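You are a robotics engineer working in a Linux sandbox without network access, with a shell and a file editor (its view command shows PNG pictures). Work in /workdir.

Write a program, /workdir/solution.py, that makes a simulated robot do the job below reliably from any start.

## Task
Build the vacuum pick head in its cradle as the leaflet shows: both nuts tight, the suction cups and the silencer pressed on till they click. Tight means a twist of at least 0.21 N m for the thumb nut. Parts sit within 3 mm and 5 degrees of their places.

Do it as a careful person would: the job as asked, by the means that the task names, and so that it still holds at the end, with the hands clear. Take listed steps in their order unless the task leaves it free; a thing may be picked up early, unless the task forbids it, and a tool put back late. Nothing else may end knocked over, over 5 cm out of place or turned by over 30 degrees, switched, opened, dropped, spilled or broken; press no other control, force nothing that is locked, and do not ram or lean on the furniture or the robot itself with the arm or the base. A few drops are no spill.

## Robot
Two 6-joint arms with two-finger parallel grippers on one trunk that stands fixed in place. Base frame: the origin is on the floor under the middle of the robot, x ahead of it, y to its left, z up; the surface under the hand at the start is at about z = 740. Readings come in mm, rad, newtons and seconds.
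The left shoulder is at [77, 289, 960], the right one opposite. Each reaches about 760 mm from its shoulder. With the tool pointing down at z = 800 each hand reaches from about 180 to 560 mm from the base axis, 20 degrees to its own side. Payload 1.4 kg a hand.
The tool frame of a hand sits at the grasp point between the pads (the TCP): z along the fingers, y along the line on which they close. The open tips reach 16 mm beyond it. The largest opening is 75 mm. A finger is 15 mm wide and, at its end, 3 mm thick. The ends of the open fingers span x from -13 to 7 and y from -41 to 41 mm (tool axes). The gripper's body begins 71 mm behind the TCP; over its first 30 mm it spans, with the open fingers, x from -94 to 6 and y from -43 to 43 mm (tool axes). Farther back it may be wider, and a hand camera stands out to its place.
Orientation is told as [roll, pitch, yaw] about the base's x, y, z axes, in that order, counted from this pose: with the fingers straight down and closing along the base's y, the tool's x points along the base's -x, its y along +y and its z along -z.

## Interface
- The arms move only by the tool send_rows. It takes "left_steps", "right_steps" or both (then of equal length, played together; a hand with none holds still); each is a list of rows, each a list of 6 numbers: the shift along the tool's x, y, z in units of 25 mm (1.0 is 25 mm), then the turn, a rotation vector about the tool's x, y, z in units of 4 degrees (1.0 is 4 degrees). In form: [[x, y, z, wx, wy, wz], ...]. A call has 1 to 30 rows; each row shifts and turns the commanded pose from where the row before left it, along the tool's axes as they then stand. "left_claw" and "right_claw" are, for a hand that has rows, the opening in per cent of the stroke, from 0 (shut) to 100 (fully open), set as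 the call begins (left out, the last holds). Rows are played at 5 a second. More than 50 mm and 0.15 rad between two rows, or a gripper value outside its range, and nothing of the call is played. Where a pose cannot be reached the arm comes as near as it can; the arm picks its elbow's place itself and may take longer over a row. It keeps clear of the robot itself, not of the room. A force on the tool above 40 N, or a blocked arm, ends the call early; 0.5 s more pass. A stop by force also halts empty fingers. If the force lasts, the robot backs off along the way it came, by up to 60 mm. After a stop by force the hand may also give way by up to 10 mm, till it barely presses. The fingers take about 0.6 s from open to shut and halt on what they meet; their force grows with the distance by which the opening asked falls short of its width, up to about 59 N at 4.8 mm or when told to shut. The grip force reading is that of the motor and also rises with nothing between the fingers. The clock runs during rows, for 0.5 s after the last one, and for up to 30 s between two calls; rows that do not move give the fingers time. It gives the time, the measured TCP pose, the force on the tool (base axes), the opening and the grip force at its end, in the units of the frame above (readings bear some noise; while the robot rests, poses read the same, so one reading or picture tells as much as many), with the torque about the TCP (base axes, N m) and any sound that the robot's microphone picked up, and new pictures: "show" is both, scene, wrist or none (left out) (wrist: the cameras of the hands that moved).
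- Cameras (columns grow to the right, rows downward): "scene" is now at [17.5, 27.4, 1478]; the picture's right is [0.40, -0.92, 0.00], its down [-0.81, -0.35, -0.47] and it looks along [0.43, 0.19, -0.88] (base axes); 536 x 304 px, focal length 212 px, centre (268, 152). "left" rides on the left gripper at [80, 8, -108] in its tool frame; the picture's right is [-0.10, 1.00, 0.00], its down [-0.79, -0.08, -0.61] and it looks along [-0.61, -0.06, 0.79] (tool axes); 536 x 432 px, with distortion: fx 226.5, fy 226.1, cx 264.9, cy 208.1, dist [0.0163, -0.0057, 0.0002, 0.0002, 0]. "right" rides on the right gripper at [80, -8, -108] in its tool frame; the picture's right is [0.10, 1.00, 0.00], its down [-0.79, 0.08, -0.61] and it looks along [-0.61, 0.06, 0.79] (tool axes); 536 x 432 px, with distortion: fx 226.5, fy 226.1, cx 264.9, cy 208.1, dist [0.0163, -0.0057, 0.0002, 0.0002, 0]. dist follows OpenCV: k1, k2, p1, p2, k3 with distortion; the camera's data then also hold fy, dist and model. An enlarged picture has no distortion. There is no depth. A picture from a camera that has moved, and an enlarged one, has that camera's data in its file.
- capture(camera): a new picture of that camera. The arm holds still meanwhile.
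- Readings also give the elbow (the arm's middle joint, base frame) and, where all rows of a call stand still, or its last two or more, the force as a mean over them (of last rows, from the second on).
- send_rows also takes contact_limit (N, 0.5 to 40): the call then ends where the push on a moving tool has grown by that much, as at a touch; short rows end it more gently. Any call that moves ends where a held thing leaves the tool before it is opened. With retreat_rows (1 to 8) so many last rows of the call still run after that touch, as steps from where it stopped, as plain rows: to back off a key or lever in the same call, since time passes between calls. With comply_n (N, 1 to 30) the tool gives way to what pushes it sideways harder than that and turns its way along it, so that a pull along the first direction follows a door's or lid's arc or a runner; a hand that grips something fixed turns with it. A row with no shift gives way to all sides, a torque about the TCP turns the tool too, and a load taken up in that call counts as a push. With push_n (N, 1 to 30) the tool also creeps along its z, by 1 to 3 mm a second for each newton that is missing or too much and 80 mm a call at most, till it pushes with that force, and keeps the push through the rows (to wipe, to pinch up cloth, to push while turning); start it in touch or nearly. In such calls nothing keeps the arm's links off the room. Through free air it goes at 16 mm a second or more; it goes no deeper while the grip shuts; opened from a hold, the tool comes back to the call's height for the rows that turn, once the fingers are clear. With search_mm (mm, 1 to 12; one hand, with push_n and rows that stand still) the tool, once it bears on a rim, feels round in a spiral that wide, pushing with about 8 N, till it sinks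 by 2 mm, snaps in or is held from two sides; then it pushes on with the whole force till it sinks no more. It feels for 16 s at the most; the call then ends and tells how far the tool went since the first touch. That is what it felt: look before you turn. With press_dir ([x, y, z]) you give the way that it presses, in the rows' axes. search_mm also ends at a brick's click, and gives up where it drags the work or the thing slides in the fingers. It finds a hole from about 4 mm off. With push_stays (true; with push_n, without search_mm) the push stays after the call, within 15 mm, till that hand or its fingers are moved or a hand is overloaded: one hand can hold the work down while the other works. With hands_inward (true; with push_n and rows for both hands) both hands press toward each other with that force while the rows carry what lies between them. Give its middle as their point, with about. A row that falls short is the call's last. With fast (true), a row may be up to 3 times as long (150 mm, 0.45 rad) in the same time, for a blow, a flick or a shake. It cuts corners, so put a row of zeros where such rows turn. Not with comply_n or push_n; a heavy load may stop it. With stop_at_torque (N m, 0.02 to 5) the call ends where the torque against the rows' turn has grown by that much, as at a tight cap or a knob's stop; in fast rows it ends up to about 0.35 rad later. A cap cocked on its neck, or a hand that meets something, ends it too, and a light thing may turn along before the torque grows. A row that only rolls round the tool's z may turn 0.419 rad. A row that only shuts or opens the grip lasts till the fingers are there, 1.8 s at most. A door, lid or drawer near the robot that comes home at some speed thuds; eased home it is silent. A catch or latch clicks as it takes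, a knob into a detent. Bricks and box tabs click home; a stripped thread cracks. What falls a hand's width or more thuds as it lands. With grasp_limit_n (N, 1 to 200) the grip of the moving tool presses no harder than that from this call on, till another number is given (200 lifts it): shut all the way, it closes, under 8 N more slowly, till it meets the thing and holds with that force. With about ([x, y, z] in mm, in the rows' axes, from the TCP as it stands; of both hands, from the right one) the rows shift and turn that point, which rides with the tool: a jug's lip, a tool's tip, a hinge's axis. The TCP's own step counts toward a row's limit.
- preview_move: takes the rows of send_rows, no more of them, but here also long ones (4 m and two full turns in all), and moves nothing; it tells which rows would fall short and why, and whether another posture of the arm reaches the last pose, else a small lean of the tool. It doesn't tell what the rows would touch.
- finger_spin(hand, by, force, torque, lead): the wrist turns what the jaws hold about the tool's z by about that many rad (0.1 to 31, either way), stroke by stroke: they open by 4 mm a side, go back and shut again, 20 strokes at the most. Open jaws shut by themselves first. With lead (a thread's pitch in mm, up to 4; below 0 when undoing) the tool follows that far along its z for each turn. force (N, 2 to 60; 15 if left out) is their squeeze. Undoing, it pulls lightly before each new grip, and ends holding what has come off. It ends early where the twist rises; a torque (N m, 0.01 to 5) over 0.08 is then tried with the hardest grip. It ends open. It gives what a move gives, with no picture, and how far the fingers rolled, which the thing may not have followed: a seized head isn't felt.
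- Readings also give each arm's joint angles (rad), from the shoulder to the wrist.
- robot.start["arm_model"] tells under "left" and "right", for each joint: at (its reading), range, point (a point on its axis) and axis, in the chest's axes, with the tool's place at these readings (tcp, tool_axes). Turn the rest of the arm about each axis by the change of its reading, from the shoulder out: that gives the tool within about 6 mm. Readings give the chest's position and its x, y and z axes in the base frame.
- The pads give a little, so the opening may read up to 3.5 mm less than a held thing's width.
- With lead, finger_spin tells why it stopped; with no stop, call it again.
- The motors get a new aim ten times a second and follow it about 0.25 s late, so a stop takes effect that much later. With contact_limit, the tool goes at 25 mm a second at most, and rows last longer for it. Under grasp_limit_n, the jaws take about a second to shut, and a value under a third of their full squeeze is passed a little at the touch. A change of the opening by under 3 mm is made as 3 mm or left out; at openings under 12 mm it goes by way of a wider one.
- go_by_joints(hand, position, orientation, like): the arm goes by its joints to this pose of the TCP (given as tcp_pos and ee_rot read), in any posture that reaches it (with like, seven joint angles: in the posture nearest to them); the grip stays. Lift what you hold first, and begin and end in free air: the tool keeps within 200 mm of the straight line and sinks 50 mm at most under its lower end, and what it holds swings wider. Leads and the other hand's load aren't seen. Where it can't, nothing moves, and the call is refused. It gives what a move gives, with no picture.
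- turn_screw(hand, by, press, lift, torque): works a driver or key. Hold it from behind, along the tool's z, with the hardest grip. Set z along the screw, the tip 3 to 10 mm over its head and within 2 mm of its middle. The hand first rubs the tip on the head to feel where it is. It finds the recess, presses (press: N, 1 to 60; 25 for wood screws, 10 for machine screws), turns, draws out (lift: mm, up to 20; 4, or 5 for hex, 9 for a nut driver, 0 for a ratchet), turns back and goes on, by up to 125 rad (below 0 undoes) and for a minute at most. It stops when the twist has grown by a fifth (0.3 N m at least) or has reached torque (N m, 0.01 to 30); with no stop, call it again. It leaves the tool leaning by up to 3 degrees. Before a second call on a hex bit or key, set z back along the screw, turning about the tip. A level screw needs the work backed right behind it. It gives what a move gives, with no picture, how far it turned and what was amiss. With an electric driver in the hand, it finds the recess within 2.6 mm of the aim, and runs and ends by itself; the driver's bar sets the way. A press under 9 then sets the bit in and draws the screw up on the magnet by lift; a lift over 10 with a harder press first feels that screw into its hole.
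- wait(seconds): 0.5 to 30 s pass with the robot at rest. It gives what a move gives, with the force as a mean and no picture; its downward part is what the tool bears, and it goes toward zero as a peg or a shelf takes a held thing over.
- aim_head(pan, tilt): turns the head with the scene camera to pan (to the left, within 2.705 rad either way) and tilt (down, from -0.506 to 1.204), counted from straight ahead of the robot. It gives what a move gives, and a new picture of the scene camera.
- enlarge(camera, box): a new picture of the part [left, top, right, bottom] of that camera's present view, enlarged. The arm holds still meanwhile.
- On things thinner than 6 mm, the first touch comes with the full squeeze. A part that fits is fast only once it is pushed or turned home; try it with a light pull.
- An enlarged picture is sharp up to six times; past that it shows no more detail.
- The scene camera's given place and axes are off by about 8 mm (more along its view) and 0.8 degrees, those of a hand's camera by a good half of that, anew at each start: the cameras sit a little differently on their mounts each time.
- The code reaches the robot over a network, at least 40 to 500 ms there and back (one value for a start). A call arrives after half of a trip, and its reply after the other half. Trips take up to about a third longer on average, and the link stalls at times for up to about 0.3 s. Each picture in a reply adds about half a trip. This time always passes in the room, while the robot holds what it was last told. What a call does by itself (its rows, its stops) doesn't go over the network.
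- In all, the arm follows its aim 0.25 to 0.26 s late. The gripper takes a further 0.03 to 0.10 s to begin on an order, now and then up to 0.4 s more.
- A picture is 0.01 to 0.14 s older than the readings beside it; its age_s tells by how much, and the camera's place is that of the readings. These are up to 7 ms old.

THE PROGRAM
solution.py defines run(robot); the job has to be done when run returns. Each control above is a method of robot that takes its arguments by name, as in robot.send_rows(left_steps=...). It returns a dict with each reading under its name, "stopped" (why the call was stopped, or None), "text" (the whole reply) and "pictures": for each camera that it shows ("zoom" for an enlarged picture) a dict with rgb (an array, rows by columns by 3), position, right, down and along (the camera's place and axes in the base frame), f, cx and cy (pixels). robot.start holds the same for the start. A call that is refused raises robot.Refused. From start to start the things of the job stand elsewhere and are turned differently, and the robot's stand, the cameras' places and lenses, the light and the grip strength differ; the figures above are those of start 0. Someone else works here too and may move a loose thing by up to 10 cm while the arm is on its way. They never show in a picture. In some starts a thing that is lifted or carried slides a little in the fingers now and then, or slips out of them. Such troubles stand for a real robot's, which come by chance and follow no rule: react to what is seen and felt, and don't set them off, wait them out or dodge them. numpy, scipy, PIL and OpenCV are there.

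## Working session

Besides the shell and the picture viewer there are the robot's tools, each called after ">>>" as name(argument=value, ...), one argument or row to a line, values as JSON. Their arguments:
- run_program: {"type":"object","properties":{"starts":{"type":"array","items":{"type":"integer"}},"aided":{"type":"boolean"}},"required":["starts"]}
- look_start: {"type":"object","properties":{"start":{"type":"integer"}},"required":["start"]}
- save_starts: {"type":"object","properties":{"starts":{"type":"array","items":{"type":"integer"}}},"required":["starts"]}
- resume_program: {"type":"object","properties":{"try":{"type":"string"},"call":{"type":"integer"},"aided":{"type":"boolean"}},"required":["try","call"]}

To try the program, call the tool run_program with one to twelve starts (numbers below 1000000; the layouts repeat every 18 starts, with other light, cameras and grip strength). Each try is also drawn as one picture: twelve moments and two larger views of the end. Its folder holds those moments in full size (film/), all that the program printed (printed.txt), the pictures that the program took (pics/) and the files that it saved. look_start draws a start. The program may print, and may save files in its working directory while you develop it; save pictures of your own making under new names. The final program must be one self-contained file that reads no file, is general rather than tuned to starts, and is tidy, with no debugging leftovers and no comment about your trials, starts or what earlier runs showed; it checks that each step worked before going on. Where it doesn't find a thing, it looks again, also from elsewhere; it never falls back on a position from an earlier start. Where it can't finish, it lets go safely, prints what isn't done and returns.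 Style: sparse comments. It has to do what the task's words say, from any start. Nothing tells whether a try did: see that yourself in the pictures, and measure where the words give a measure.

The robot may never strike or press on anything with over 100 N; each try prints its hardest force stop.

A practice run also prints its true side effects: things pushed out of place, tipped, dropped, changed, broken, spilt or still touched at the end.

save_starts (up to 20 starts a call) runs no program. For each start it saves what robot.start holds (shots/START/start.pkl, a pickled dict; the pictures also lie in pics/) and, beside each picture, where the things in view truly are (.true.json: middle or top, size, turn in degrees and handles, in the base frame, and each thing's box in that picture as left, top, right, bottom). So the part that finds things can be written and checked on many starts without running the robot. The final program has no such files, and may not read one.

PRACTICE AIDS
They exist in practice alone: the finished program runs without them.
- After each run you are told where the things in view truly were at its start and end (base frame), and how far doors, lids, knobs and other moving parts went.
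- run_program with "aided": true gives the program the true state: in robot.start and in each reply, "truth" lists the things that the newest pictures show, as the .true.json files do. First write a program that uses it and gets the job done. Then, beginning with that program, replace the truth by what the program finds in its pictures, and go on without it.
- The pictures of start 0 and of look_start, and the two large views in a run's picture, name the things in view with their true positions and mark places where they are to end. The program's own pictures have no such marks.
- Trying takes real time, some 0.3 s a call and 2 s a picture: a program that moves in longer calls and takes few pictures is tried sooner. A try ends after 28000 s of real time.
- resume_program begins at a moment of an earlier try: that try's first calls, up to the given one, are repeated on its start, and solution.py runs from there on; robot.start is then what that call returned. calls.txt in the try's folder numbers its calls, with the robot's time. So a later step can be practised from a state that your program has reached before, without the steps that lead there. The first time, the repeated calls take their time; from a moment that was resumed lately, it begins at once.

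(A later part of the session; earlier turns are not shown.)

```bash
cd /workdir && cat src/i_job.py
```

```text
# ---------------------------------------------------------------- the assembly

# part, places along the cradle, height when seated, height at which it first meets the work, the part that guides it
STEPS = (("bar", [0], 16, 22, "cradle"), ("manifold", [0], 38, 88, "bar"), ("filter", PORTS, 40.5, 62, "manifold"),
         ("stem", PORTS, 50.5, 62, "manifold"), ("cartridge", [0], 40.5, 62, "manifold"), ("plate", [0], 62, 88, "bar"),
         ("nut", STUDS, 70, 88, "bar"), ("silencer", [0], 79, 87.5, "cartridge"), ("cup", PORTS, 91, 99.5, "stem"))
ZERO = np.zeros(3)
TIGHT = 0.36


class Job(Handling):
    def work_seen(self, goal):
        """Copies of the built parts; all but the one that guides the next part may be off by their play."""
        kind = next(step[4] for step in STEPS if step[0] == goal.kind)
        parts = [t.copy() for t in self.built if t.kind != "filter"]
        guide = min((t for t in parts if t.kind == kind), key=lambda t: norm(flat(t.p - goal.p)))
        return parts, [on_plane(t, 0.5 if t.kind == "cradle" else 0.2, 0.002) for t in parts if t is not guide]

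    def sight(self, arm, goal, first=False):
        """Sees the held thing together with the work, and so where the one stands to the other."""
        thing = arm.held
        parts, play = self.work_seen(goal)
        if thing.kind in LONG:
            views = [arm.close_up(thing.world(lattice([-140, 70], [-45, 45], [-30, 20])), 5),
                     self.from_above(np.vstack([thing.corners, parts[0].corners]), 4)]
            play.append(Freedom(views[1:], goal.p, [2, 2, 6, 0.002, 0.002, 0.004]))
            spread = [5, 5, 2, 0.006, 0.006, 0.01]
        else:
            views = [arm.close_up(np.vstack([thing.corners, goal.p]), 16)]
            spread = [1.5, 1.5, 1.0, 0.003, 0.003, 0.005]
            self.refit(arm, views[0])
        hand = hand_parts(*arm.pose(), arm.gap)
        free = Freedom([views[0], thing] + hand, hand[2].p, spread, goal.R)
        blockers = hand + self.all("stand")
        if first and thing.kind in LONG:
            snap(views[1], [thing], blockers, free, [12, 0, 0, 0, 0, 0], 0.7)
        seen = refine(views, parts + [thing], blockers, [free, self.slip(arm)] + play, 2.0, 6)
        arm.grip = hand[2].local(thing.p), hand[2].R.T @ thing.R
        if seen > 0.5:
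            arm.learn(hand[2], free.doubt)
        arm.carry()
        return thing.match, seen

    def check(self, arm, thing, goal, rise=0):
        """Sees where a part that was let go sits on the work; None if it is not there."""
        view = self.locate(arm) if thing.kind in LONG else arm.close_up(np.vstack([thing.corners, goal.p]), 18)
        parts, play = self.work_seen(goal)
        hand = hand_parts(*arm.pose(), arm.gap)
        free = Freedom([view] + hand, hand[2].p, [1.5, 1.5, 1.0, 0.003, 0.003, 0.005])
        seat = Freedom([thing], thing.p, [0.3, 0.3, 4, 0.005, 0.005, 0.003])
        if rise:
            snap(view, [thing], parts + hand, seat, [0, 0, rise, 0, 0, 0], 0.8)
        if refine([view], parts + [thing], hand, [free, seat] + play, 2.5, 6) > 0.5:
            arm.learn(hand[2], free.doubt)
        return goal.local(thing.p) if thing.match > 0.5 else None

    def bring(self, arm, goal, height):
        p, R = self.hand_for(arm, goal, self.stance(arm, goal, arm.way, True)[2])
        self.travel(arm, arm.solve(p + height * UP, R), speed=0.7)
        self.locate(arm)
        self.sight(arm, goal, True)

    def miss(self, thing, goal):
        ends = [[-118, 0, 0], [118, 0, 0]] if thing.kind in LONG else [[0, 0, 0]]
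        return norm(flat(np.abs(goal.local(thing.world(ends))) - np.abs(ends))).max()

    def hover(self, arm, goal, shift, lean=ZERO, tolerance=1.0):
        """Holds the thing off its goal by a shift and a lean (degrees) in the goal's axes."""
        target = goal.copy()
        target.move(goal.R @ shift, turn(goal.R @ lean * DEG), goal.p)
        for _ in range(3):
            arm.reach(*self.hand_for(arm, target), tolerance, 100 if goal.kind in LONG else 25, 4, 3, slack=4)
            self.sight(arm, goal)
            if self.miss(arm.held, target) < 1.5 * tolerance:
                break

    def work(self, arm, goal, steps):
        """Leads the held thing through steps in touch: a shift, a turn (degrees) and a force each, in the goal's axes."""
        p, R = self.hand_for(arm, goal)
        shift, spin, force = np.array(steps, float).transpose(1, 0, 2) @ goal.R.T
        Q = turn(spin * DEG)
        q = arm.solve(goal.p + shift + Q @ (p - goal.p), Q @ R)
        arm.play(arm.leading(q) + arm.strain(q, force))
        return goal.local(arm.held.p)[2]

    def back_off(self, arm, height):
        arm.relax()
        p, R = arm.pose()
        arm.play(arm.line(p + height * UP, R, 4))

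    def lay_bar(self, arm, goal):
        """Dips one corner of the bar into its pocket, slides it against the walls and lays the bar flat."""
        for x, y in ((1, 1), (-1, -1), (1, -1), (-1, 1)):
            lean = np.array([-6 * y, 0.6 * x, 0])
            self.hover(arm, goal, np.array([-3 * x, -4.5 * y, 12]), lean, 1.4)
            self.work(arm, goal, [([-3 * x, -4.5 * y, z], lean, -push * UP) for z, push in ((8, 0), (5, 0), (3, 0), (3, 1))]
                      + [([x, -4.5 * y, 3], lean, [x * f, 0, -1.5]) for f in (0.5, 1.5, 2.5)]
                      + [([x, -0.5 * y, 3], lean, [x * (3 - f), y * f, -1.5]) for f in (0.5, 1.3, 2)]
                      + [([0, y, 1], 0.4 * lean, [x / 2, 1.5 * y, -3]), (ZERO, ZERO, [0, y / 2, -4]), (ZERO, ZERO, -4 * UP)])
            self.sight(arm, goal)
            if goal.local(arm.held.p)[2] < 1.5 and self.miss(arm.held, goal) < 2.5:
                return
            self.back_off(arm, 10)
        raise Failed("the bar would not go into its pockets")

    def enter(self, arm, goal, depth):
        """Sets the held thing on the rim and twists it in; lifts it and lines it up anew where it stays out."""
        long, bias, sunk = goal.kind in LONG, ZERO, depth - min(3, depth / 2)
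        for _ in range(8):
            self.hover(arm, goal, bias + (depth + (6 if long else 4)) * UP)
            twists = np.array([1, 0, -1, 0, 0.6, 0]) * (2.2 if long else 5)
            left = self.work(arm, goal, [(bias + (depth + z) * UP, ZERO, ZERO) for z in (1.5, -1, -3.5)]
                             + [(bias + (depth - 4) * UP, a * UP, -f * UP) for a, f in zip(twists, (0.5, 1, 1.5, 2, 2.5, 2.5))])
            if left < sunk - 2:
                return
            self.sight(arm, goal)
            off = goal.local(arm.held.p)
            if off[2] < sunk:
                return
            # on the rim its height is known, and with it the error along the line of sight
            line = (arm.anchored(arm.lens, *arm.pose()).p - arm.held.p) @ goal.R
            error = line / line[2] * np.clip(off[2] - depth, -2, 2) * (not long)
            bias = flat(np.clip(0.7 * error + 0.5 * (bias - off), -2, 2))
            self.back_off(arm, 7 if long else 5)
        raise Failed(f"the {goal.kind} would not go in")

    def feed(self, arm, goal):
        """Feeds the held thing down to its seat, and rocks it where it jams."""
        stalls = 0
        for _ in range(14):
            before = left = goal.local(arm.held.p)[2]
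            if before > 1:
                rock = [(before * UP, way * (1 + stalls), ZERO) for way in (EY, EX, -EY, -EX, EY / 2)] * (stalls > 0)
                heights = np.linspace(before, max(-2, before - 16), 5)
                push = [(heights[-1] * UP, ZERO, -(3 + stalls) * UP)] * int(heights[-1] < 0)
                left = self.work(arm, goal, rock + [(z * UP, ZERO, ZERO) for z in heights] + push)
            if left < 1.5 or before - left < 10:
                self.sight(arm, goal)
                if goal.local(arm.held.p)[2] < 1.5 + 0.3 * stalls:
                    return
            stalls = min(stalls + 1, 3) if before - left < 10 else 0
        raise Failed(f"the {goal.kind} jammed")

    def press(self, arm, goal, depth):
        for _ in range(3):
            arm.heard = ""
            self.enter(arm, goal, depth)
            for forces in ((4, 6, 8), (12, 15, 18), (20, 22), (25, 28)):
                z = goal.local(arm.held.p)[2]
                if z > depth - 4 and forces[0] > 10:
                    break
                self.work(arm, goal, [(z * UP, ZERO, -f * UP) for f in forces])
                if "snap" in arm.heard or "click" in arm.heard:
                    return
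            self.back_off(arm, depth + 4)
        raise Failed(f"the {goal.kind} did not click")

    def sweep(self, arm, nut):
        """Poses of the hand, relative to the nut and clockwise, for the longest stroke that it can make on it."""
        best = [], []
        for pitch in (0, 10, 20, -10, 30):
            cost, p, R = self.stances(arm, nut, Grip("nut", pitch))
            good = np.isfinite(cost) & (arm.kin.margin(arm.solve(p, R)) > 0.11)
            for first in range(36):
                run = (first - np.arange(22)) % 36
                run = run[np.cumprod(good[run]) > 0]
                if len(run) > len(best[0]):
                    best = p[run] - nut.p, R[run]
            if len(best[0]) > 11:
                break
        if len(best[0]) < 4:
            raise Failed("there is no room to turn the nut")
        i = np.unique(np.r_[0, 1:len(best[0]) - 1:2, len(best[0]) - 2, len(best[0]) - 1])
        return best[0][i], best[1][i]

    def tighten(self, arm, nut, goal):
        """Runs the nut down in strokes with a grip so light that it slips at the seat, then turns it to its torque."""
        p, R = self.sweep(arm, nut)
        arch = 7 * np.sin(np.linspace(0, np.pi, len(p)))[:, None] ** 0.5 * UP
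        self.travel(arm, arm.solve(nut.p + p[0] + 25 * UP, R[0]), 44)
        self.locate(arm)
        for stroke in range(int(130 / (0.33 * len(p))) + 3):
            arm.reach(nut.p + p[0], R[0], 2.0, tries=2)
            off = self.check(arm, nut, goal, 3 if stroke else 9)
            if off is None:
                raise Failed("the nut is not on its stud")
            nut.p, nut.R = goal.p + max(off[2], 0) * UP, goal.R
            arm.fingers(0, 10)
            q = arm.solve(nut.p + p, R)
            arm.play(q + arm.strain(q, -2 * UP), fast=True)
            print('   stroke', stroke, short(off), arm.twist, arm.gap, short(arm.pose()[0] - nut.p - p[-1]), short(arm.force), ROBOT[0].log[-1][2]['t'], extra_text())
            seated = arm.twist > 0.15 and off[2] < 3
            if not stroke:
                self.locate(arm)
            arm.fingers(44)
            arm.glide(list(arm.solve(nut.p + p + arch, R)[::-1]), fast=True)
            if seated and self.torque(arm, nut.p + p, R):
                return
        raise Failed("the nut did not get tight")

    def torque(self, arm, p, R):
        arm.reach(p[0], R[0], 2.0, tries=2)
        arm.fingers(0, 40)
        start, way = arm.q, np.diff(arm.solve(p[:2], R[:2]), axis=0)[0] / (10 * DEG)
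        angle = 0.0
        while angle < 0.6:
            angle += np.clip((TIGHT + 0.08 - arm.twist) / 8, 0.01, 0.05)
            arm.play([start + angle * way] * 2)
            print('   torque', round(angle, 3), round((arm.q - start) @ way / (way @ way), 3), arm.twist, extra_text())
            if arm.twist > TIGHT:
                break
        tight = arm.twist > TIGHT
        arm.relax()
        arm.fingers(44)
        return tight

    def drop_filter(self, arm, goal, depth):
        """The fingers cannot follow a filter into its hole: it is let go as deep as they allow."""
        rim = Thing("filter", goal.p + (depth - 3) * UP, goal.R)
        self.bring(arm, rim, 18)
        room = min(arm.held.local(f.corners)[:, 2].min() for f in hand_parts(*arm.pose(), arm.gap))
        if room < 2.5:
            raise Failed("the filter is held too deep")
        rim.p = goal.p + (depth - room) * UP
        self.enter(arm, rim, room)

    def seated(self, arm, thing, goal):
        thing.p, thing.R = goal.p, goal.R
        if thing.kind == "filter":
            rim = goal.p + 21.5 * UP
            view = arm.close_up(rim, 22)
            mask = coloured(view, "filter")
            spread = norm(view.at_height(view.pixels()[mask], rim[2]) - rim)
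            print('   filter px', (spread < 9).sum() / view.scale(rim) ** 2, (spread > 9).sum() / view.scale(rim) ** 2)
            return ((spread > 10) & (spread < 26)).sum() < 15 * view.scale(rim) ** 2
        off = self.check(arm, thing, goal)
        thing.p, thing.R = goal.p, goal.R
        return off is not None and norm(off) < 3

    def mount(self, goal, depth):
        """Fetches one part and puts it in its place."""
        kind = goal.kind
        arm = self.fetch(Thing(kind, goal.p + (depth - 3) * (kind == "filter") * UP, goal.R))
        thing = arm.held
        if kind == "filter":
            self.drop_filter(arm, goal, depth)
        else:
            self.bring(arm, goal, depth + {"plate": 28, "bar": 22, "manifold": 22}.get(kind, 14))
        if kind == "bar":
            self.lay_bar(arm, goal)
        elif kind in ("cup", "silencer"):
            self.press(arm, goal, depth)
        elif kind == "nut":
            self.enter(arm, goal, depth)
            self.release(arm, 20)
            self.tighten(arm, thing, goal)
        elif kind != "filter":
            if kind == "plate":
                self.hover(arm, goal, (depth + 17) * UP, tolerance=1.3)
            self.enter(arm, goal, depth)
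            self.feed(arm, goal)
        self.release(arm)
        if not self.seated(arm, thing, goal):
            raise Failed(f"the {kind} does not sit in its place")
        self.built.append(thing)
        self.last = None

    def recover(self):
        """Frees the hands after a mishap, and finds the part concerned anew."""
        lost = self.last
        for arm in self.arms:
            if arm.held is not None and arm.gap > 3:
                self.back_off(arm, 60 if arm.held.kind in LONG else 35)
                places = [self.origin] + [Thing(arm.held.kind, s) for s in self.free_spots() if arm.held.kind in SMALL]
                self.put_down(arm, min(places, key=lambda t: self.stance(arm, t, arm.way, True)[0]))
                lost = None
            elif arm.pose()[0][2] < 890:
                self.release(arm, 40)
            arm.held, arm.load = None, 0.0
        if lost in self.things:
            self.things.remove(lost)
            self.search(lost.kind, lost.p)

    def let_go(self):
        for arm in self.arms:
            try:
                if arm.held is not None or arm.pose()[0][2] < 870:
                    self.release(arm)
                self.park(arm)
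            except Failed as trouble:
                print(trouble)

    def attempt(self, goal, depth):
        for n in range(6):
            try:
                if n:
                    self.recover()
                return self.mount(goal, depth)
            except Failed as trouble:
                print(trouble)
        self.recover()
        raise Failed(f"the {goal.kind} could not be fitted")

    def build(self):
        todo = [(kind, x, z, rim - z) for kind, places, z, rim, _ in STEPS for x in places]
        try:
            self.survey()
            cradle = self.built[0]
            while todo:
                kind, x, z, depth = todo[0]
                self.attempt(Thing(kind, cradle.world([x, 0, z]), cradle.R), depth)
                todo.pop(0)
        except Failed as trouble:
            print(f"Stopped, as {trouble}. Not done: {', '.join(step[0] for step in todo)}.")
        self.let_go()


def run(robot):
    Job(robot).build()
```

```bash
cd /workdir && cat src/c_vision.py src/d_find.py
```

```text
# ---------------------------------------------------------------- fitting shapes to pictures

class View:
    def __init__(self, picture):
        self.rgb = np.ascontiguousarray(picture["rgb"], np.uint8)
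        self.size = np.array(self.rgb.shape[1::-1])
        self.f = np.array([picture["f"], picture.get("fy", picture["f"])])
        self.centre = np.array([picture["cx"], picture["cy"]]) - 0.5
        self.k1, self.k2 = picture["dist"][:2] if picture.get("dist") is not None else (0.0, 0.0)
        self.p = np.array(picture["position"], float)
        self.R = Rotation.from_matrix(np.array([picture[k] for k in ("right", "down", "along")]).T).as_matrix()
        self.blurred, self.screens = {}, []

    move = Thing.move

    def project(self, P):
        X = (P - self.p) @ self.R
        x = X[..., :2] / np.maximum(X[..., 2:], 1.0)
        if self.k1:
            r2 = np.minimum((x * x).sum(-1, keepdims=True), 3.0)
            x = x * (1 + r2 * (self.k1 + r2 * self.k2))
        return self.centre + self.f * x

    def ray(self, uv):
        x = x0 = (np.asarray(uv, float) - self.centre) / self.f
        for _ in range(3):
            r2 = np.minimum((x * x).sum(-1, keepdims=True), 3.0)
            x = x0 / (1 + r2 * (self.k1 + r2 * self.k2))
        return x @ self.R[:, :2].T + self.R[:, 2]

    def pixels(self):
        return np.stack(np.meshgrid(*map(np.arange, self.size)), -1)

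    def at_height(self, uv, z):
        d = self.ray(uv)
        return self.p + d * (z - self.p[2]) / np.minimum(d[..., 2:], -1e-3)

    def scale(self, P):
        """Pixels per mm at P."""
        return self.f[0] / np.maximum((P - self.p) @ self.R[:, 2], 1.0)

    def shows(self, P, border=3):
        uv = self.project(P)
        return ((uv > border) & (uv < self.size - 1 - border)).all(-1) & ((P - self.p) @ self.R[:, 2] > 25)

    def sample(self, uv, blur=0.7):
        blur = 0.7 * 1.5 ** round(np.log(max(blur, 0.7) / 0.7) / np.log(1.5))
        if blur not in self.blurred:
            self.blurred[blur] = cv2.GaussianBlur(self.rgb.astype(np.float32), (0, 0), blur)
        n = uv.size // 2
        at = np.zeros((n // 1024 + 1, 1024, 2), np.float32)
        at.reshape(-1, 2)[:n] = uv.reshape(-1, 2)
        values = cv2.remap(self.blurred[blur], at, None, cv2.INTER_LINEAR, borderMode=cv2.BORDER_REPLICATE)
        return values.reshape(-1, 3)[:n].reshape(uv.shape[:-1] + (3,))

    def edginess(self, uv, normal, blur):
        """0..1: how much the picture looks like an edge with this normal."""
        n = normal * max(blur, 0.8)
        across, lengthwise = (norm(self.sample(uv + d, blur) - self.sample(uv - d, blur)) for d in (n, n[..., ::-1] * [-1, 1]))
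        return np.maximum(across - lengthwise, 0) / (across + lengthwise + 8)


def unhidden(view, P, blockers):
    i = np.flatnonzero(view.shows(P))
    for b in list(blockers) + view.screens:
        if len(i):
            i = i[~b.shape.hides(b.local(P[i]), b.local(view.p))]
    return i


def outline(view, things, blockers, spacing=3.0):
    """Visible outline points, their tangents and their owners, a few pixels apart."""
    parts = []
    for k, t in enumerate(things):
        P, T = t.shape.edges(t.local(view.p))
        P, T = t.world(P), T @ t.R.T
        length = np.cumsum(norm(view.project(P + T / 2) - view.project(P - T / 2)) * view.shows(P))
        keep = np.diff(length // spacing, prepend=0) > 0
        parts.append((P[keep], T[keep], np.full(keep.sum(), k)))
    P, T, owner = (np.concatenate(a) for a in zip(*parts))
    i = unhidden(view, P, list(things) + [b for b in blockers if b not in things])
    return P[i], unit(T[i]), owner[i]


def normals(view, P, T):
    uv = view.project(P)
    return uv, unit(view.project(P + 0.1 * T) - uv)[..., ::-1] * [-1, 1]


def nearest_edges(view, uv, n, reach):
    """Offset along each normal to the likeliest edge, and that edge's strength."""
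    step = max(0.5, reach / 8)
    s = np.arange(-round(reach / step) - 2, round(reach / step) + 3) * step
    at = uv[:, None] + s[:, None] * n[:, None]
    t = n[:, None, ::-1] * [-1, 1]
    v = sum(view.sample(at + k * t, step) for k in (-1.2, 0, 1.2)) / 3
    g = norm(v[:, 2:] - v[:, :-2])
    a, b, c, s = g[:, :-2], g[:, 1:-1], g[:, 2:], s[2:-2]
    score = ((b >= a) & (b > c)) * b / (b + 10) * np.exp(-(s / reach) ** 2)
    at = np.arange(len(uv)), score.argmax(1)
    a, b, c = a[at], b[at], c[at]
    return s[at[1]] + step * np.clip(0.5 * (a - c) / np.minimum(a - 2 * b + c, -1e-6), -1, 1), b * (score[at] > 0)


def rate(view, P, T, moves, centre, blur, most=240):
    """How well an outline fits after each move (shift, turn about the centre); poor moves drop out early."""
    order = np.random.default_rng(0).permutation(len(P))[:most]
    score, alive = np.zeros(len(moves)), np.arange(len(moves))
    for n in (24, 80, most) if len(moves) > 500 else (most,):
        i = order[:n]
        score[:] = 0
        for part in np.array_split(alive, len(alive) * n // 200000 + 1):
            Q = turn(moves[part, 3:]).transpose(0, 2, 1)
            X = (P[i] - centre) @ Q + centre + moves[part, None, :3]
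            score[part] = (view.edginess(*normals(view, X, T[i] @ Q), blur) * view.shows(X)).sum(1) / max(len(i), 1)
        alive = np.argsort(-score)[:max(200, len(alive) // 6)]
    return score


class Freedom:
    """Things (or views) that may move as one, and the spread of that move: three shifts, three turns."""

    def __init__(self, members, centre, spread, axes=np.eye(3)):
        self.members, self.centre = members, np.array(centre, float)
        self.basis = np.kron(np.eye(2), axes) * np.array(spread, float)
        self.used = np.zeros(6)

    def apply(self, x):
        self.used += x
        m = self.basis @ x
        for member in self.members:
            member.move(m[:3], turn(m[3:]), self.centre)
        self.centre = self.centre + m[:3]


def refine(views, things, blockers, freedoms, reach=2.0, rounds=6):
    """Pulls outlines onto the edges within reach (mm); leaves each thing's share of matched outline in .match."""
    for fraction in np.geomspace(1, min(1.0, 0.5 / reach), rounds):
        rows, errors, weights, widths, owners, hits = [], [], [], [], [], []
        for view in views:
            P, T, owner = outline(view, things, blockers)
            if not len(P):
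                continue
            uv, n = normals(view, P, T)
            scale = np.median(view.scale(P))
            L = np.clip(reach * fraction * scale, 2.0, 30.0)
            s, strength = nearest_edges(view, uv, n, L)
            g = np.stack([((view.project(P + 0.01 * e) - uv) * n).sum(1) * 100 for e in np.eye(3)], 1)
            J = []
            for f in freedoms:
                sign = np.array([t in f.members for t in things], float)[owner] - (view in f.members)
                J.append(sign[:, None] * np.c_[g, np.cross(P - f.centre, g)] @ f.basis)
            sigma = np.hypot(0.6, 0.25 * scale)
            rows.append(np.hstack(J) / sigma)
            errors.append(s / sigma)
            weights.append(strength / (strength + 4) * (strength > 1.5))
            widths.append(np.full(len(s), 0.5 * L / sigma))
            owners.append(owner)
            hits.append(strength > 2)
        if not rows:
            for t in things:
                t.match = t.seen = 0.0
            return 0.0
        J, e, w0, width, owner, hit = (np.concatenate(a) for a in (rows, errors, weights, widths, owners, hits))
        used = np.concatenate([f.used for f in freedoms])
        x = np.zeros(len(used))
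        for k in (2, 1.4, 1, 0.8, 0.7, 0.7):
            w = w0 / (1 + ((e - J @ x) / (k * width)) ** 2) ** 2
            x = np.linalg.solve(J.T @ (J * w[:, None]) + np.eye(len(x)), J.T @ (w * e) - used)
        for f, part in zip(freedoms, x.reshape(-1, 6)):
            f.apply(part)
    doubt = np.linalg.inv(J.T @ (J * w[:, None]) / 6 + np.eye(len(x)))
    for k, f in enumerate(freedoms):
        f.doubt = f.basis @ doubt[6 * k:6 * k + 6, 6 * k:6 * k + 6] @ f.basis.T
    hit &= np.abs(e - J @ x) < 1.2
    for k, t in enumerate(things):
        t.seen = (owner == k).sum()
        t.match = hit[owner == k].sum() / max(t.seen, 8)
    return hit.mean()


def snap(view, things, blockers, freedom, ranges, step):
    """Tries a grid of moves (ranges: shifts in mm and turns along the freedom's axes) and takes the best."""
    P, T, _ = outline(view, things, blockers)
    if len(P) < 10:
        return 0.0
    lever = np.percentile(norm(P - freedom.centre), 80)
    steps = [step] * 3 + [1.5 * step / lever] * 3
    grid = lattice(*[np.arange(-round(r / s), round(r / s) + 1) * s for r, s in zip(ranges, steps)])
    axes = unit(freedom.basis.T)
    moves = grid @ axes
    score = rate(view, P, T, moves, freedom.centre, 0.55 * step * np.median(view.scale(P)))
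    best = (score * (1 - 0.05 * ((grid / np.maximum(ranges, 1e-9)) ** 2).sum(1))).argmax()
    shift, Q = moves[best, :3], turn(moves[best, 3:])
    for member in freedom.members:
        if view in freedom.members:
            member.move(-shift, Q.T, freedom.centre + shift)
        else:
            member.move(shift, Q, freedom.centre)
    if view not in freedom.members:
        freedom.centre = freedom.centre + shift
    return score[best]


# ---------------------------------------------------------------- finding things

FIXED = 1e-6
HUES = {"cartridge": (-15, 14, 0.5), "filter": (17, 40, 0.45), "nut": (28, 60, 0.16), "silencer": (38, 62, 0.35),
        "cup": (198, 228, 0.4), "cradle": (105, 165, 0.2)}


def on_plane(thing, shift, twist):
    return Freedom([thing], thing.p, [shift, shift, FIXED, FIXED, FIXED, twist])


def stitch(wide, tiles, lo, hi, scale=1.3):
    """One view straight down, put together from a picture and enlarged parts of it."""
    size = (np.subtract(hi, lo) * scale).astype(int)
    picture = dict(rgb=np.zeros((*size, 3)), position=wide.p, right=-EY, down=-EX, along=-UP, f=scale * (wide.p[2] - MAT),
                   cx=(hi[1] - wide.p[1]) * scale, cy=(hi[0] - wide.p[0]) * scale)
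    view = View(picture)
    P = view.at_height(view.pixels(), MAT)
    base = cv2.remap(wide.rgb, wide.project(P).astype(np.float32), None, cv2.INTER_LINEAR, borderMode=cv2.BORDER_REPLICATE)
    view.rgb = base.copy()
    for tile in tiles:
        inside = tile.shows(P, 1)
        if inside.any():
            part = cv2.remap(tile.rgb, tile.project(P).astype(np.float32), None, cv2.INTER_LINEAR)[inside]
            view.rgb[inside] = np.clip(part * (base[inside].mean(0) / part.mean(0)), 0, 255)
    return view


def coloured(view, kind):
    """Mask of the pixels that have this part's colour."""
    rgb = cv2.GaussianBlur(view.rgb, (0, 0), 1.0).astype(np.float32) + 1
    some = rgb[::5, ::5].reshape(-1, 3)
    grey = some[(some.min(1) > 0.72 * some.max(1)) & (some[:, 1] > 90)]
    if len(grey) > 50:
        grey = grey[grey[:, 1] >= np.median(grey[:, 1])]
        rgb /= np.median(grey / grey[:, 1:2], 0).clip(0.88, 1.14)
    h, s, v = cv2.split(cv2.cvtColor(rgb, cv2.COLOR_RGB2HSV))
    low, high, saturation = HUES[kind]
    return ((h - low) % 360 < high - low) & (s > saturation) & (v > 35)


def mask_at(mask, uv):
    u, v = np.moveaxis(uv.round().astype(int), -1, 0)
    return mask[v.clip(0, mask.shape[0] - 1), u.clip(0, mask.shape[1] - 1)]


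def colour_share(view, mask, thing, blockers):
    z = np.linspace(0.15, 0.9, 6) * thing.height
    r = 0.7 * np.interp(z, *thing.shape.lathes[0][1].T[::-1])
    P = thing.world(np.vstack([around(0, *ring, 9)[0] for ring in zip(r, z)]))
    P = P[unhidden(view, P, [b for b in blockers if b is not thing])]
    return mask_at(mask, view.project(P)).sum() / max(len(P), 20)


def straight_edges(view):
    grey = cv2.cvtColor(view.rgb, cv2.COLOR_RGB2GRAY)
    found = [cv2.createLineSegmentDetector(*way, quant=1.2).detect(grey)[0] for way in ((1, 0.8), (0, 0.5))]
    return np.vstack([np.zeros((0, 2, 2))] + [f.reshape(-1, 2, 2) for f in found if f is not None])


def share_in_view(view, thing, blockers):
    P = thing.world(thing.shape.marks[0][::5])
    return len(unhidden(view, P, [b for b in blockers if b is not thing])) / len(P)


def plausible(view, thing, others):
    """Whether a long thing has the right colour and a place of its own."""
    kind = thing.kind
    if kind == "leaflet":
        return thing.R[0, 1] > 0.7 and view.sample(view.project(thing.world(lattice([-150, 0, 150], [0], [-25])))).std(0).max() < 25
    reach = 0.8 * thing.shape.hi[0]
    if kind == "basket":
        c = view.sample(view.project(thing.world(lattice([-reach, 0, reach], [-70, 0, 70], [45]))))
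        return (c[:, 2] > 1.4 * c[:, 0]).mean() > 0.6
    if kind == "mat":
        return sum((np.abs(thing.local(t.p)) < thing.shape.hi)[:2].all() for t in others if t.kind in LONG + ("rack",)) > 1
    if kind == "cradle":
        c = view.sample(view.project(thing.world(lattice([-130, -110, 110, 130], [-12, 12], [33]))))
        return (c[:, 1] > 1.15 * c[:, 0]).mean() > 0.45
    P = thing.world(lattice(np.array([-0.9, -0.53, -0.18, 0.18, 0.53, 0.9]) * reach, [-10, 10], [thing.shape.solids[0][:, 2].max()]))
    if len(unhidden(view, P - 12 * unit(view.p - P), [t for t in others if t.kind != "mat"])) < 7:
        return False
    dark = np.median(view.sample(view.project(P))) < 0.72 * np.median(view.rgb[::16, ::16])
    return dark == (kind == "plate")


def find_long(view, segments, kind, others, floor=0.0):
    """Lays a long edge of the shape on each straight edge of the picture and keeps the best fit."""
    shape = SHAPES[kind]
    z = {"plate": MAT + 9, "mat": TABLE, "leaflet": TABLE, "basket": TABLE}.get(kind, MAT) + floor
    edge = np.array([0, shape.solids[0][:, 1].min(), 0 if kind == "leaflet" else shape.solids[0][:, 2].max()])
    ends = view.at_height(segments, z + edge[2])
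    lengths = norm(ends[:, 1] - ends[:, 0])
    blockers = [t for t in others if t.kind != "mat"]
    found = []
    for a, b in ends[(lengths > max(70, 0.35 * shape.hi[0])) & (lengths < 2.12 * shape.hi[0])]:
        slack = 1.07 * shape.hi[0] - norm(b - a) / 2
        for d in (unit(b - a), unit(a - b)):
            R = about(UP, heading(d))
            thing = Thing(kind, (a + b) / 2 - R @ edge, R)
            P, T, _ = outline(view, [thing], [], 6)
            if len(P) > 20:
                shifts = np.arange(-slack, slack + 1, 2.0)[:, None] * d
                score = rate(view, P, T, np.c_[shifts, 0 * shifts], thing.p, 1.5 * view.scale(thing.p))
                thing.p += shifts[score.argmax()]
                found.append((score.max(), thing))
    best, tried = [], []
    for _, t in sorted(found, key=lambda f: -f[0]):
        if len(best) == 6 or any(norm(t.p - p) < 2.5 for p in tried):
            continue
        if plausible(view, t, others) and share_in_view(view, t, blockers) > (0.6 if kind in LONG else 0.45):
            tried.append(t.p)
            refine([view], [t], blockers, [Freedom([t], t.p, [8, 8, 6, 0.01, 0.01, 0.05])], 4, 4)
            best.append((fit_of(view, t, blockers) * share_in_view(view, t, blockers) ** 0.5, t))
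    score, thing = max(best, key=lambda f: f[0], default=(0, None))
    return thing if score > (0.4 if kind in LONG + ("rack",) else 0.2) else None


def fit_of(view, thing, blockers):
    P, T, _ = outline(view, [thing], blockers, 2)
    return view.edginess(*normals(view, P, T), 0.3 * view.scale(thing.p)).sum() / (len(P) + 8) if len(P) else 0.0


def ground(P, others, margin=1.5):
    z = np.full(np.shape(P)[:-1], TABLE)
    for mat in others:
        if mat.kind == "mat":
            z = np.where((np.abs(mat.local(P)) < mat.shape.hi + margin)[..., :2].all(-1), MAT, z)
    return z


def settle(view, thing, others):
    """Slides a small thing along the line of sight till it rests on the mat or the table."""
    sight = (view.p - thing.middle) / (view.p - thing.middle)[2]
    if thing.axis[2] > 0.98:
        thing.p = thing.p + sight * (MAT - thing.p[2])
        thing.p = thing.p + sight * (ground(thing.p, others) - MAT)
    else:
        P = thing.corners
        rise = TABLE - P[:, 2].min()
        P = P + sight * rise
        thing.p = thing.p + sight * (rise + (ground(P, others, -3) - P[:, 2]).max())


def posed(kind, middle, axis):
    return Thing(kind, middle - axis * SHAPES[kind].hi[2] / 2, swing(UP, axis))


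def fallen_axes(kind, count=32):
    a = np.arange(count) * 2 * np.pi / count
    axes = np.c_[np.cos(a), np.sin(a), 0 * a]
    return axes[:count // 2] if kind == "filter" else axes


def loose(thing, shift=5.0, rise=None):
    standing = abs(thing.axis[2]) > 0.995
    tilt = FIXED if standing else 0.15
    return Freedom([thing], thing.middle, [shift, shift, rise or (FIXED if standing else 1.5), tilt, tilt, tilt])


def quality(view, thing, blockers, mask):
    q = fit_of(view, thing, blockers) * min(1, share_in_view(view, thing, blockers) + 0.35)
    if mask is None or q == 0:
        return q
    if thing.kind not in HUES:
        return q * min(1, 0.2 + 1.3 * colour_share(view, mask, thing, blockers))
    uv = view.project(thing.corners)
    rim = uv[ConvexHull(uv).vertices]
    spill = mask_at(mask, rim + unit(rim - rim.mean(0)) * 3.5 * view.scale(thing.p)).mean()
    return q * min(1, colour_share(view, mask, thing, blockers) + 0.15) * (1 - 0.7 * spill)


def try_poses(view, kind, spots, axes, step, keep):
    """The best few poses with the middle at one of the spots and one of the axes."""
    centre, found = spots.mean(0), []
    for axis in axes:
        P, T, _ = outline(view, [posed(kind, centre, axis)], [], max(2.0, 1.6 * view.scale(centre)))
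        if len(P) > 10:
            score = rate(view, P, T, np.c_[spots - centre, 0 * spots], centre, 0.5 * step * view.scale(centre), 100)
            for _ in range(keep):
                i = score.argmax()
                found.append((score[i], posed(kind, spots[i], axis)))
                score = score * (norm(spots - spots[i]) > 12)
    return found


def distinct(view, found):
    """The candidates that no better one covers in the picture."""
    kept = []
    found = sorted(found, key=lambda f: -f[0])
    while found:
        kept.append(found.pop(0))
        if found:
            P = np.array([t.middle for _, t in found])
            found = [found[i] for i in unhidden(view, P - 80 * unit(view.p - P), [kept[-1][1]])]
    return kept


def polish(view, found, others, mask, count):
    blockers = [t for t in others if t.kind != "mat"]
    result = []
    for _, thing in distinct(view, found)[:count]:
        variants = [thing]
        if thing.axis[2] < 0.2 and thing.height > 40:
            side = unit(np.cross(thing.axis, view.p - thing.middle))
            variants += [posed(thing.kind, thing.middle, about(side, a) @ thing.axis) for a in (0.3, 0.65)]
        for t in variants:
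            for reach in (2.0, 1.0):
                settle(view, t, others)
                refine([view], [t], blockers, [loose(t)], reach, 2)
            result.append((quality(view, t, blockers, mask) - 0.03 * (t.axis[2] < 0.99), t))
    return result


def unexplained(view, others, area):
    """Mask of the fine detail that belongs neither to a long edge nor to a known thing: bare metal parts."""
    top = stitch(view, [], np.subtract(area[0], 80), np.add(area[1], 80))
    grey = cv2.GaussianBlur(top.rgb[..., 1], (0, 0), 0.7)
    rest = np.full(grey.shape, 255.0, np.float32)
    for way in [t.R[:, k] for t in others if t.kind == "mat" for k in (0, 1)] or [EX, EY]:
        shifts = np.arange(-5, 6)[:, None] * 18 * way[1::-1]
        copies = [cv2.warpAffine(grey, np.c_[np.eye(2), s], tuple(top.size), borderMode=cv2.BORDER_REPLICATE) for s in shifts]
        d = grey - np.partition(copies, 5, axis=0)[5].astype(np.float32)
        rest = np.where(np.abs(d) < np.abs(rest), d, rest)
    P = top.at_height(top.pixels(), MAT)
    known = (~view.shows(P)).astype(np.uint8)
    for t in others:
        if t.kind == "mat":
            x, y = (P - t.p) @ t.R[:, 0], (P - t.p) @ t.R[:, 1] * np.sign(t.R[0, 1]) + t.shape.hi[1]
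            known[y < -15] = 1
            lettering = (np.abs(x) < 75) & (y < 38)
            rest[lettering] = np.minimum(rest[lettering] + 12, 0)
            continue
        hulls = t.shape.solids + [np.vstack([around(x, *ring, 3)[0] for ring in p]) for x, p in t.shape.lathes]
        if t.kind in LONG:
            hulls.append(box(t.shape.lo - [6, 13, 9], flat(t.shape.hi) + [6, 13, 0]))
        for v in hulls:
            v = t.world(v)
            v[:, 2] = v[:, 2].clip(max=top.p[2] - 5)
            cv2.fillConvexPoly(known, cv2.convexHull(top.project(v).round().astype(np.int32)), 1)
    detail = np.abs(rest - cv2.GaussianBlur(rest, (0, 0), 2.5)) * (1 - cv2.dilate(known, np.ones((9, 9))))
    level = 1.6 + 1.5 * np.median(detail[detail > 0]) if detail.any() else 1.0
    mask = cv2.GaussianBlur(np.minimum(detail, 3 * level), (0, 0), 3) > level
    uv = top.project(view.at_height(view.pixels(), MAT)).astype(np.float32)
    return cv2.remap(mask.astype(np.uint8), uv, None, cv2.INTER_NEAREST) > 0


def find_small(view, kind, others, area, wanted):
    """Candidates (quality, thing) within the area (low corner, high corner), best first."""
    step = 1.5
    spots = lattice(*[np.arange(a, b, step) for a, b in zip(*area)], [MAT + 0.4 * SHAPES[kind].hi[2]])
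    spots = spots[view.shows(spots)]
    if not len(spots):
        return []
    if kind in HUES:
        near = mask = coloured(view, kind)
    else:
        mask = unexplained(view, others, area)
        near = cv2.GaussianBlur(mask.astype(np.float32), (0, 0), 9 * np.median(view.scale(spots))) > 0.05
    spots = spots[mask_at(near, view.project(spots))]
    raised = spots + 16 * unit(view.p - spots)
    spots = spots[unhidden(view, raised, [t for t in others if t.kind != "mat"])]
    cell = (spots[:, :2] // (0.08 * (view.p[2] - MAT))) @ [1000, 1]
    groups = [spots[cell == c] for c in np.unique(cell)]
    result = []
    for axes in ([UP], fallen_axes(kind)):
        found = [f for g in groups if len(g) > 5 for f in try_poses(view, kind, g, axes, step, 3 if len(axes) == 1 else 1)]
        found = [(score * (0.3 + colour_share(view, mask, t, [])), t) for score, t in found]
        result = distinct(view, result + polish(view, found, others, mask, wanted + 5))
        sure = [t for q, t in result if q > (0.48 if kind in HUES else 0.38)]
        if len(sure) >= wanted:
            break
        groups = [g[unhidden(view, g - 40 * unit(view.p - g), sure)] for g in groups]
    return result


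def identify(view, guess, others):
    """The best (quality, thing) that a close picture shows near the guess, however it stands or lies."""
    kind = guess.kind
    spots = guess.middle + lattice(*[np.arange(-18, 19, 1.5)] * 2) @ view.R[:, :2].T
    mask = coloured(view, kind) if kind in HUES else None
    groups = [[UP], fallen_axes(kind)]
    if guess.height > 40:
        groups += [unit(fallen_axes(kind) + rise * UP) for rise in (0.4, 0.9)]
    elif kind != "filter":
        groups.insert(0, [-UP])
    result = [(0.0, guess)]
    for axes in groups:
        result += polish(view, try_poses(view, kind, spots, axes, 1.5, 1), others, mask, 1)
        if axes[0][2] > 0 and max(q for q, _ in result) > 0.5:
            break
    return max(result, key=lambda f: f[0])


def find_fixtures(view, wide):
    """The long parts and what else stands on the bench; levels the view on them."""
    segments, things = straight_edges(view), [Thing("stand", [0, 0, 0])]
    for kind in ("plate", "cradle", "manifold", "bar", "rack", "mat", "leaflet", "basket"):
        thing = find_long(view, segments, kind, things)
        if thing is None:
            continue
        things.append(thing)
        z = {"plate": MAT + 9, "mat": TABLE, "leaflet": TABLE, "basket": TABLE}.get(kind, MAT)
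        if len(things) == 2:
            shift = (z - thing.p[2]) * wide.R[:, 2] / wide.R[2, 2]
            view.p, wide.p, thing.p = view.p + shift, wide.p + shift, thing.p + shift
        thing.p, thing.R = view.at_height(view.project(thing.p), z), about(UP, heading(thing.R[:, 0]))
        if kind in ("mat", "basket"):
            level = Freedom([view, wide], things[1].p, [FIXED, FIXED, 20, 0.02, 0.02, FIXED])
            refine([view], things[1:], things, [level] + [on_plane(t, 10, 0.05) for t in things[1:]], 5, 5)
    return things
```

```bash
cd /workdir && cat dev.py mk.sh ed.py show.py lg.sh && ls runs | tr '\n' ' ' && ls tmp | tr '\n' ' '
```

```text
import glob,json,pickle,sys,time,os
from PIL import Image
for _f in sorted(glob.glob('/workdir/src/[a-z]_*.py')): exec(compile(open(_f).read(),_f,'exec'))
np.set_printoptions(suppress=True,linewidth=200,precision=3)
def picture(f):
    f=f[:-4] if f.endswith('.png') else f
    d=json.load(open(f+'.json'));d['rgb']=np.array(Image.open(f+'.png').convert('RGB'));return d
def load(f): return View(picture(f))
def rpy(r): return Rotation.from_euler('xyz',r).as_matrix()@DOWNWARD
def draw(view,things,blockers=(),k=1,spacing=4,col=(255,0,255)):
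    im=cv2.resize(view.rgb,None,fx=k,fy=k,interpolation=cv2.INTER_CUBIC if k>=1 else cv2.INTER_AREA)
    if things:
      for u,v in view.project(outline(view,things,blockers,spacing/k)[0]): cv2.circle(im,(int(((u+.5)*k-.5)*16),int(((v+.5)*k-.5)*16)),7,col,-1,cv2.LINE_AA,4)
    return im
def grid(ims,cols,out='tmp/a.png'):
    h=max(i.shape[0] for i in ims);w=max(i.shape[1] for i in ims);W=np.zeros((h*((len(ims)+cols-1)//cols),w*cols,3),np.uint8)
    for k,i in enumerate(ims):W[k//cols*h:k//cols*h+i.shape[0],k%cols*w:k%cols*w+i.shape[1]]=i
    Image.fromarray(W).save(out)
def label(im,s):
    im=np.ascontiguousarray(im);cv2.putText(im,str(s),(4,16),0,0.55,(255,0,0),2);return im
def truth(s):
    th={}
    for c in ['scene','left','right']:
        for t in json.load(open(f'shots/{s%18}/pics/000_{c}.true.json'))['things']: th[(t['name'],tuple(t['centre']))]=t
    return list(th.values())
NAMES={'build cradle':'cradle','carrier bar':'bar','vacuum manifold':'manifold','clamp plate':'plate','bronze filter':'filter','cup stem':'stem','venturi cartridge':'cartridge','suction cup':'cup','thumb nut':'nut','silencer':'silencer'}
def rundir(s): return sorted(glob.glob(f'runs/*_start{s}'))[-1]
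def fitshape(kind,make,x,cases,iters=4,reach=0.8,free=None,prior=0.5,quiet=False):
    """cases: (views,things,blockers,freedom_maker). Joint fit of shape parameters with poses eliminated."""
    x=np.array(x,float);free=list(range(len(x))) if free is None else free
    for it in range(iters):
        S=make(x);Sd=[make(x+1e-4*np.eye(len(x))[k]) for k in free];SHAPES[kind]=S;n=len(free);A=np.eye(n)*prior;b=np.zeros(n);ms=[]
        for views,things,blockers,fr in cases:
            for t in things:t.shape=SHAPES[t.kind]
            F=fr() if callable(fr) else fr
            ms.append(refine(views,things,blockers,F,reach,2));Js=[];es=[]
            for v in views:
                for t in things:
                    eye=t.local(v.p);P0,T=t.shape.edges(eye);P=t.world(P0);i=unhidden(v,P,list(things)+list(blockers));i=i[norm(T[i])>0]
                    if not len(i):continue
                    P=P[i];T=T[i]@t.R.T;uv,nn=normals(v,P,unit(T));sc=np.median(v.scale(P));L=max(2,reach*sc);s,g=nearest_edges(v,uv,nn,L)
                    G=np.stack([((v.project(P+0.01*e)-uv)*nn).sum(1)*100 for e in np.eye(3)],1);J=np.zeros((len(P),n))
                    if t.kind==kind:
                        for k,Sk in enumerate(Sd):
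                            Q=Sk.edges(eye)[0]
                            if len(Q)==len(P0):J[:,k]=(((Q-P0)[i]@t.R.T)*G).sum(1)*1e4
                    J=np.hstack([J]+[((t in f.members)-(v in f.members))*np.c_[G,np.cross(P-f.centre,G)]@f.basis for f in F])
                    w=np.sqrt(g/(g+4)*(g>1.5)*np.minimum(1,norm(T)*sc/3))/(1+(s/(0.5*L))**2)/np.hypot(.6,.25*sc);Js.append(J*w[:,None]);es.append(s*w)
            if not Js:continue
            J=np.vstack(Js);e=np.concatenate(es);H=J.T@J;h=J.T@e;h[n:]-=np.concatenate([f.used for f in F]);K=H[:n,n:]@np.linalg.inv(H[n:,n:]+np.eye(len(h)-n))
            A+=H[:n,:n]-K@H[n:,:n];b+=h[:n]-K@h[n:]
        x[free]+=np.linalg.solve(A,b)
    SHAPES[kind]=make(x)
    for c in cases:
        for t in c[1]:t.shape=SHAPES[t.kind]
    if not quiet:print(kind,x.round(2).tolist(),'sd',np.sqrt(np.diag(np.linalg.inv(A))).round(2),'match',np.round([np.min(ms),np.mean(ms)],2))
    return x
def mosaic_of(d):
    d=d+'/pics/';sc=sorted(glob.glob(d+'*_scene.png'))
    sc=[f for f in sc if all(os.path.exists(d+f"{int(f.split('/')[-1][:3])+k:03d}_zoom.png") for k in range(1,10))][0]
    n=int(sc.split('/')[-1][:3]);w=load(sc)
    return w,stitch(w,[load(d+f'{n+k:03d}_zoom') for k in range(1,10)],(170,-560),(900,760))
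exec(open('/workdir/harness.py').read());np.set_printoptions(precision=3)
def runlog(d):
    L,S=pickle.load(open(d+'/log.pkl','rb'));return L,S
class Replay:
    class Refused(Exception):pass
    def __init__(s,d,L,n):s.d=d;s.L=L;s.n=n;s.views=[]
    def __getattr__(s,name):
        def call(**k):
            nm,_,r=s.L[s.n];assert nm==name,(s.n,nm,name);r=dict(r)
            r['pictures']={c:dict(p,rgb=np.array(Image.open(picfile(s.d,s.L,s.n)).convert('RGB'))) for c,p in r['pictures'].items()};s.n+=1;return r
        return call
def picfile(d,L,n):
    F=[f for f in sorted(glob.glob(d+'/pics/*.png'),key=lambda f:int(f.split('/')[-1].split('_')[0])) if '/000_' not in f]
    return F[sum(len(l[2]['pictures']) for l in L[1:n] if isinstance(l[2],dict))]
def snapat(d,name,n,LS={}):
    if d not in LS:LS[d]=runlog(d)
    L,S=LS[d];r=Replay(d,L,n)
    return loads([s for s in S if s[0]==name and s[1]==n][-1][2],r)
cat /workdir/src/*.py /workdir/harness.py /workdir/${1:-exp.py} > /workdir/solution.py; python -m py_compile /workdir/solution.py
import re
def sub(f,a,b):
    f=[x for x in __import__('glob').glob('/workdir/src/*.py') if x.split('/')[-1][0]==f][0] if len(f)==1 else f
    s=open(f).read();assert s.count(a)==1,(f,a,s.count(a));open(f,'w').write(s.replace(a,b))
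def fn(f,name,new):
    """replace def name (method or function) by new text"""
    f=[x for x in __import__('glob').glob('/workdir/src/*.py') if x.split('/')[-1][0]==f][0] if len(f)==1 else f
    s=open(f).read();m=list(re.finditer(r'^( *)def '+name+r'\(.*\n(?:(?:\1 +.*)?\n)*',s,re.M));assert len(m)==1,(name,len(m));m=m[0]
    body=m.group(0);tail=body[len(body.rstrip('\n')):]
    open(f,'w').write(s[:m.start()]+(new.strip('\n')+tail if new.strip() else '')+s[m.end():])
"""show.py rundir n [n...]: re-run the vision step that began at call n, with overlay. n suffixed r: raw"""
from dev import *
d=glob.glob('runs/'+sys.argv[1].replace('_','_start'))[0];L,S=runlog(d);ims=[]
V=[];_v=Arm.view
def view(s,p):V.append(_v(s,p));return V[-1]
Arm.view=view;K=float(os.environ.get("K",1));_f=Bench.from_above
def fa(s,*a):V.append(_f(s,*a));return V[-1]
Bench.from_above=fa
for a in sys.argv[2:]:
    n=int(a.strip("r"));V.clear()
    names=[s[0] for s in S if s[1]==n and s[0] in('locate','look','inspect','sight','check','verify')]
    if a.endswith('r') or not names:ims.append(label(np.array(Image.open(picfile(d,L,n)).convert('RGB')),n));continue
    b,args,k=snapat(d,names[-1],n);r=getattr(b,names[-1])(*args,**k);print(n,names[-1],short(args),short(r))
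    for v in V:ims.append(label(draw(v,[t for t in b.things if t.kind!="stand"],b.blockers(),k=K,spacing=6),n))
grid(ims,min(3,len(ims)) if len(ims)!=4 else 2)
grep -Ev "^ *$| travel |inspect \(. v| fingers | transfer |^\['stand${3:+|$3}" runs/${1%_*}_start${1#*_}/printed.txt | sed 's/ -> / >/; s/ R / /g' | cut -c1-${W:-190} | sed -n "${2:-1,\$}p"
002_start1 003_start12 004_start17 005_start12 005_start17 006_start12 006_start17 007_start16 007_start17 007_start2 007_start8 008_start12 009_start18 009_start19 009_start20 009_start21 009_start22 009_start23 009_start24 009_start25 009_start26 009_start27 009_start28 009_start29 010_start30 010_start31 010_start32 010_start33 010_start34 010_start35 011_start12 012_start4 012_start6 013_start0 013_start2 014_start0 014_start2 015_start1 015_start19 016_start0 016_start2 016_start9 017_start0 017_start2 018_start0 019_start0 019_start2 019_start7 019_start9 a.png all_scene.png b.png c.png map18.pkl map19.pkl map20.pkl map21.pkl map22.pkl map23.pkl map24.pkl map25.pkl map26.pkl map27.pkl map28.pkl map29.pkl map30.pkl map31.pkl map32.pkl map33.pkl map34.pkl map35.pkl o0 o1 o2 s0.png s1.png src_019 st18.pkl st19.pkl st20.pkl st21.pkl st22.pkl st23.pkl st24.pkl st25.pkl st26.pkl st27.pkl st28.pkl st29.pkl st30.pkl st31.pkl st32.pkl st33.pkl st34.pkl st35.pkl surv.pkl t3.pkl top.txt x 
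```

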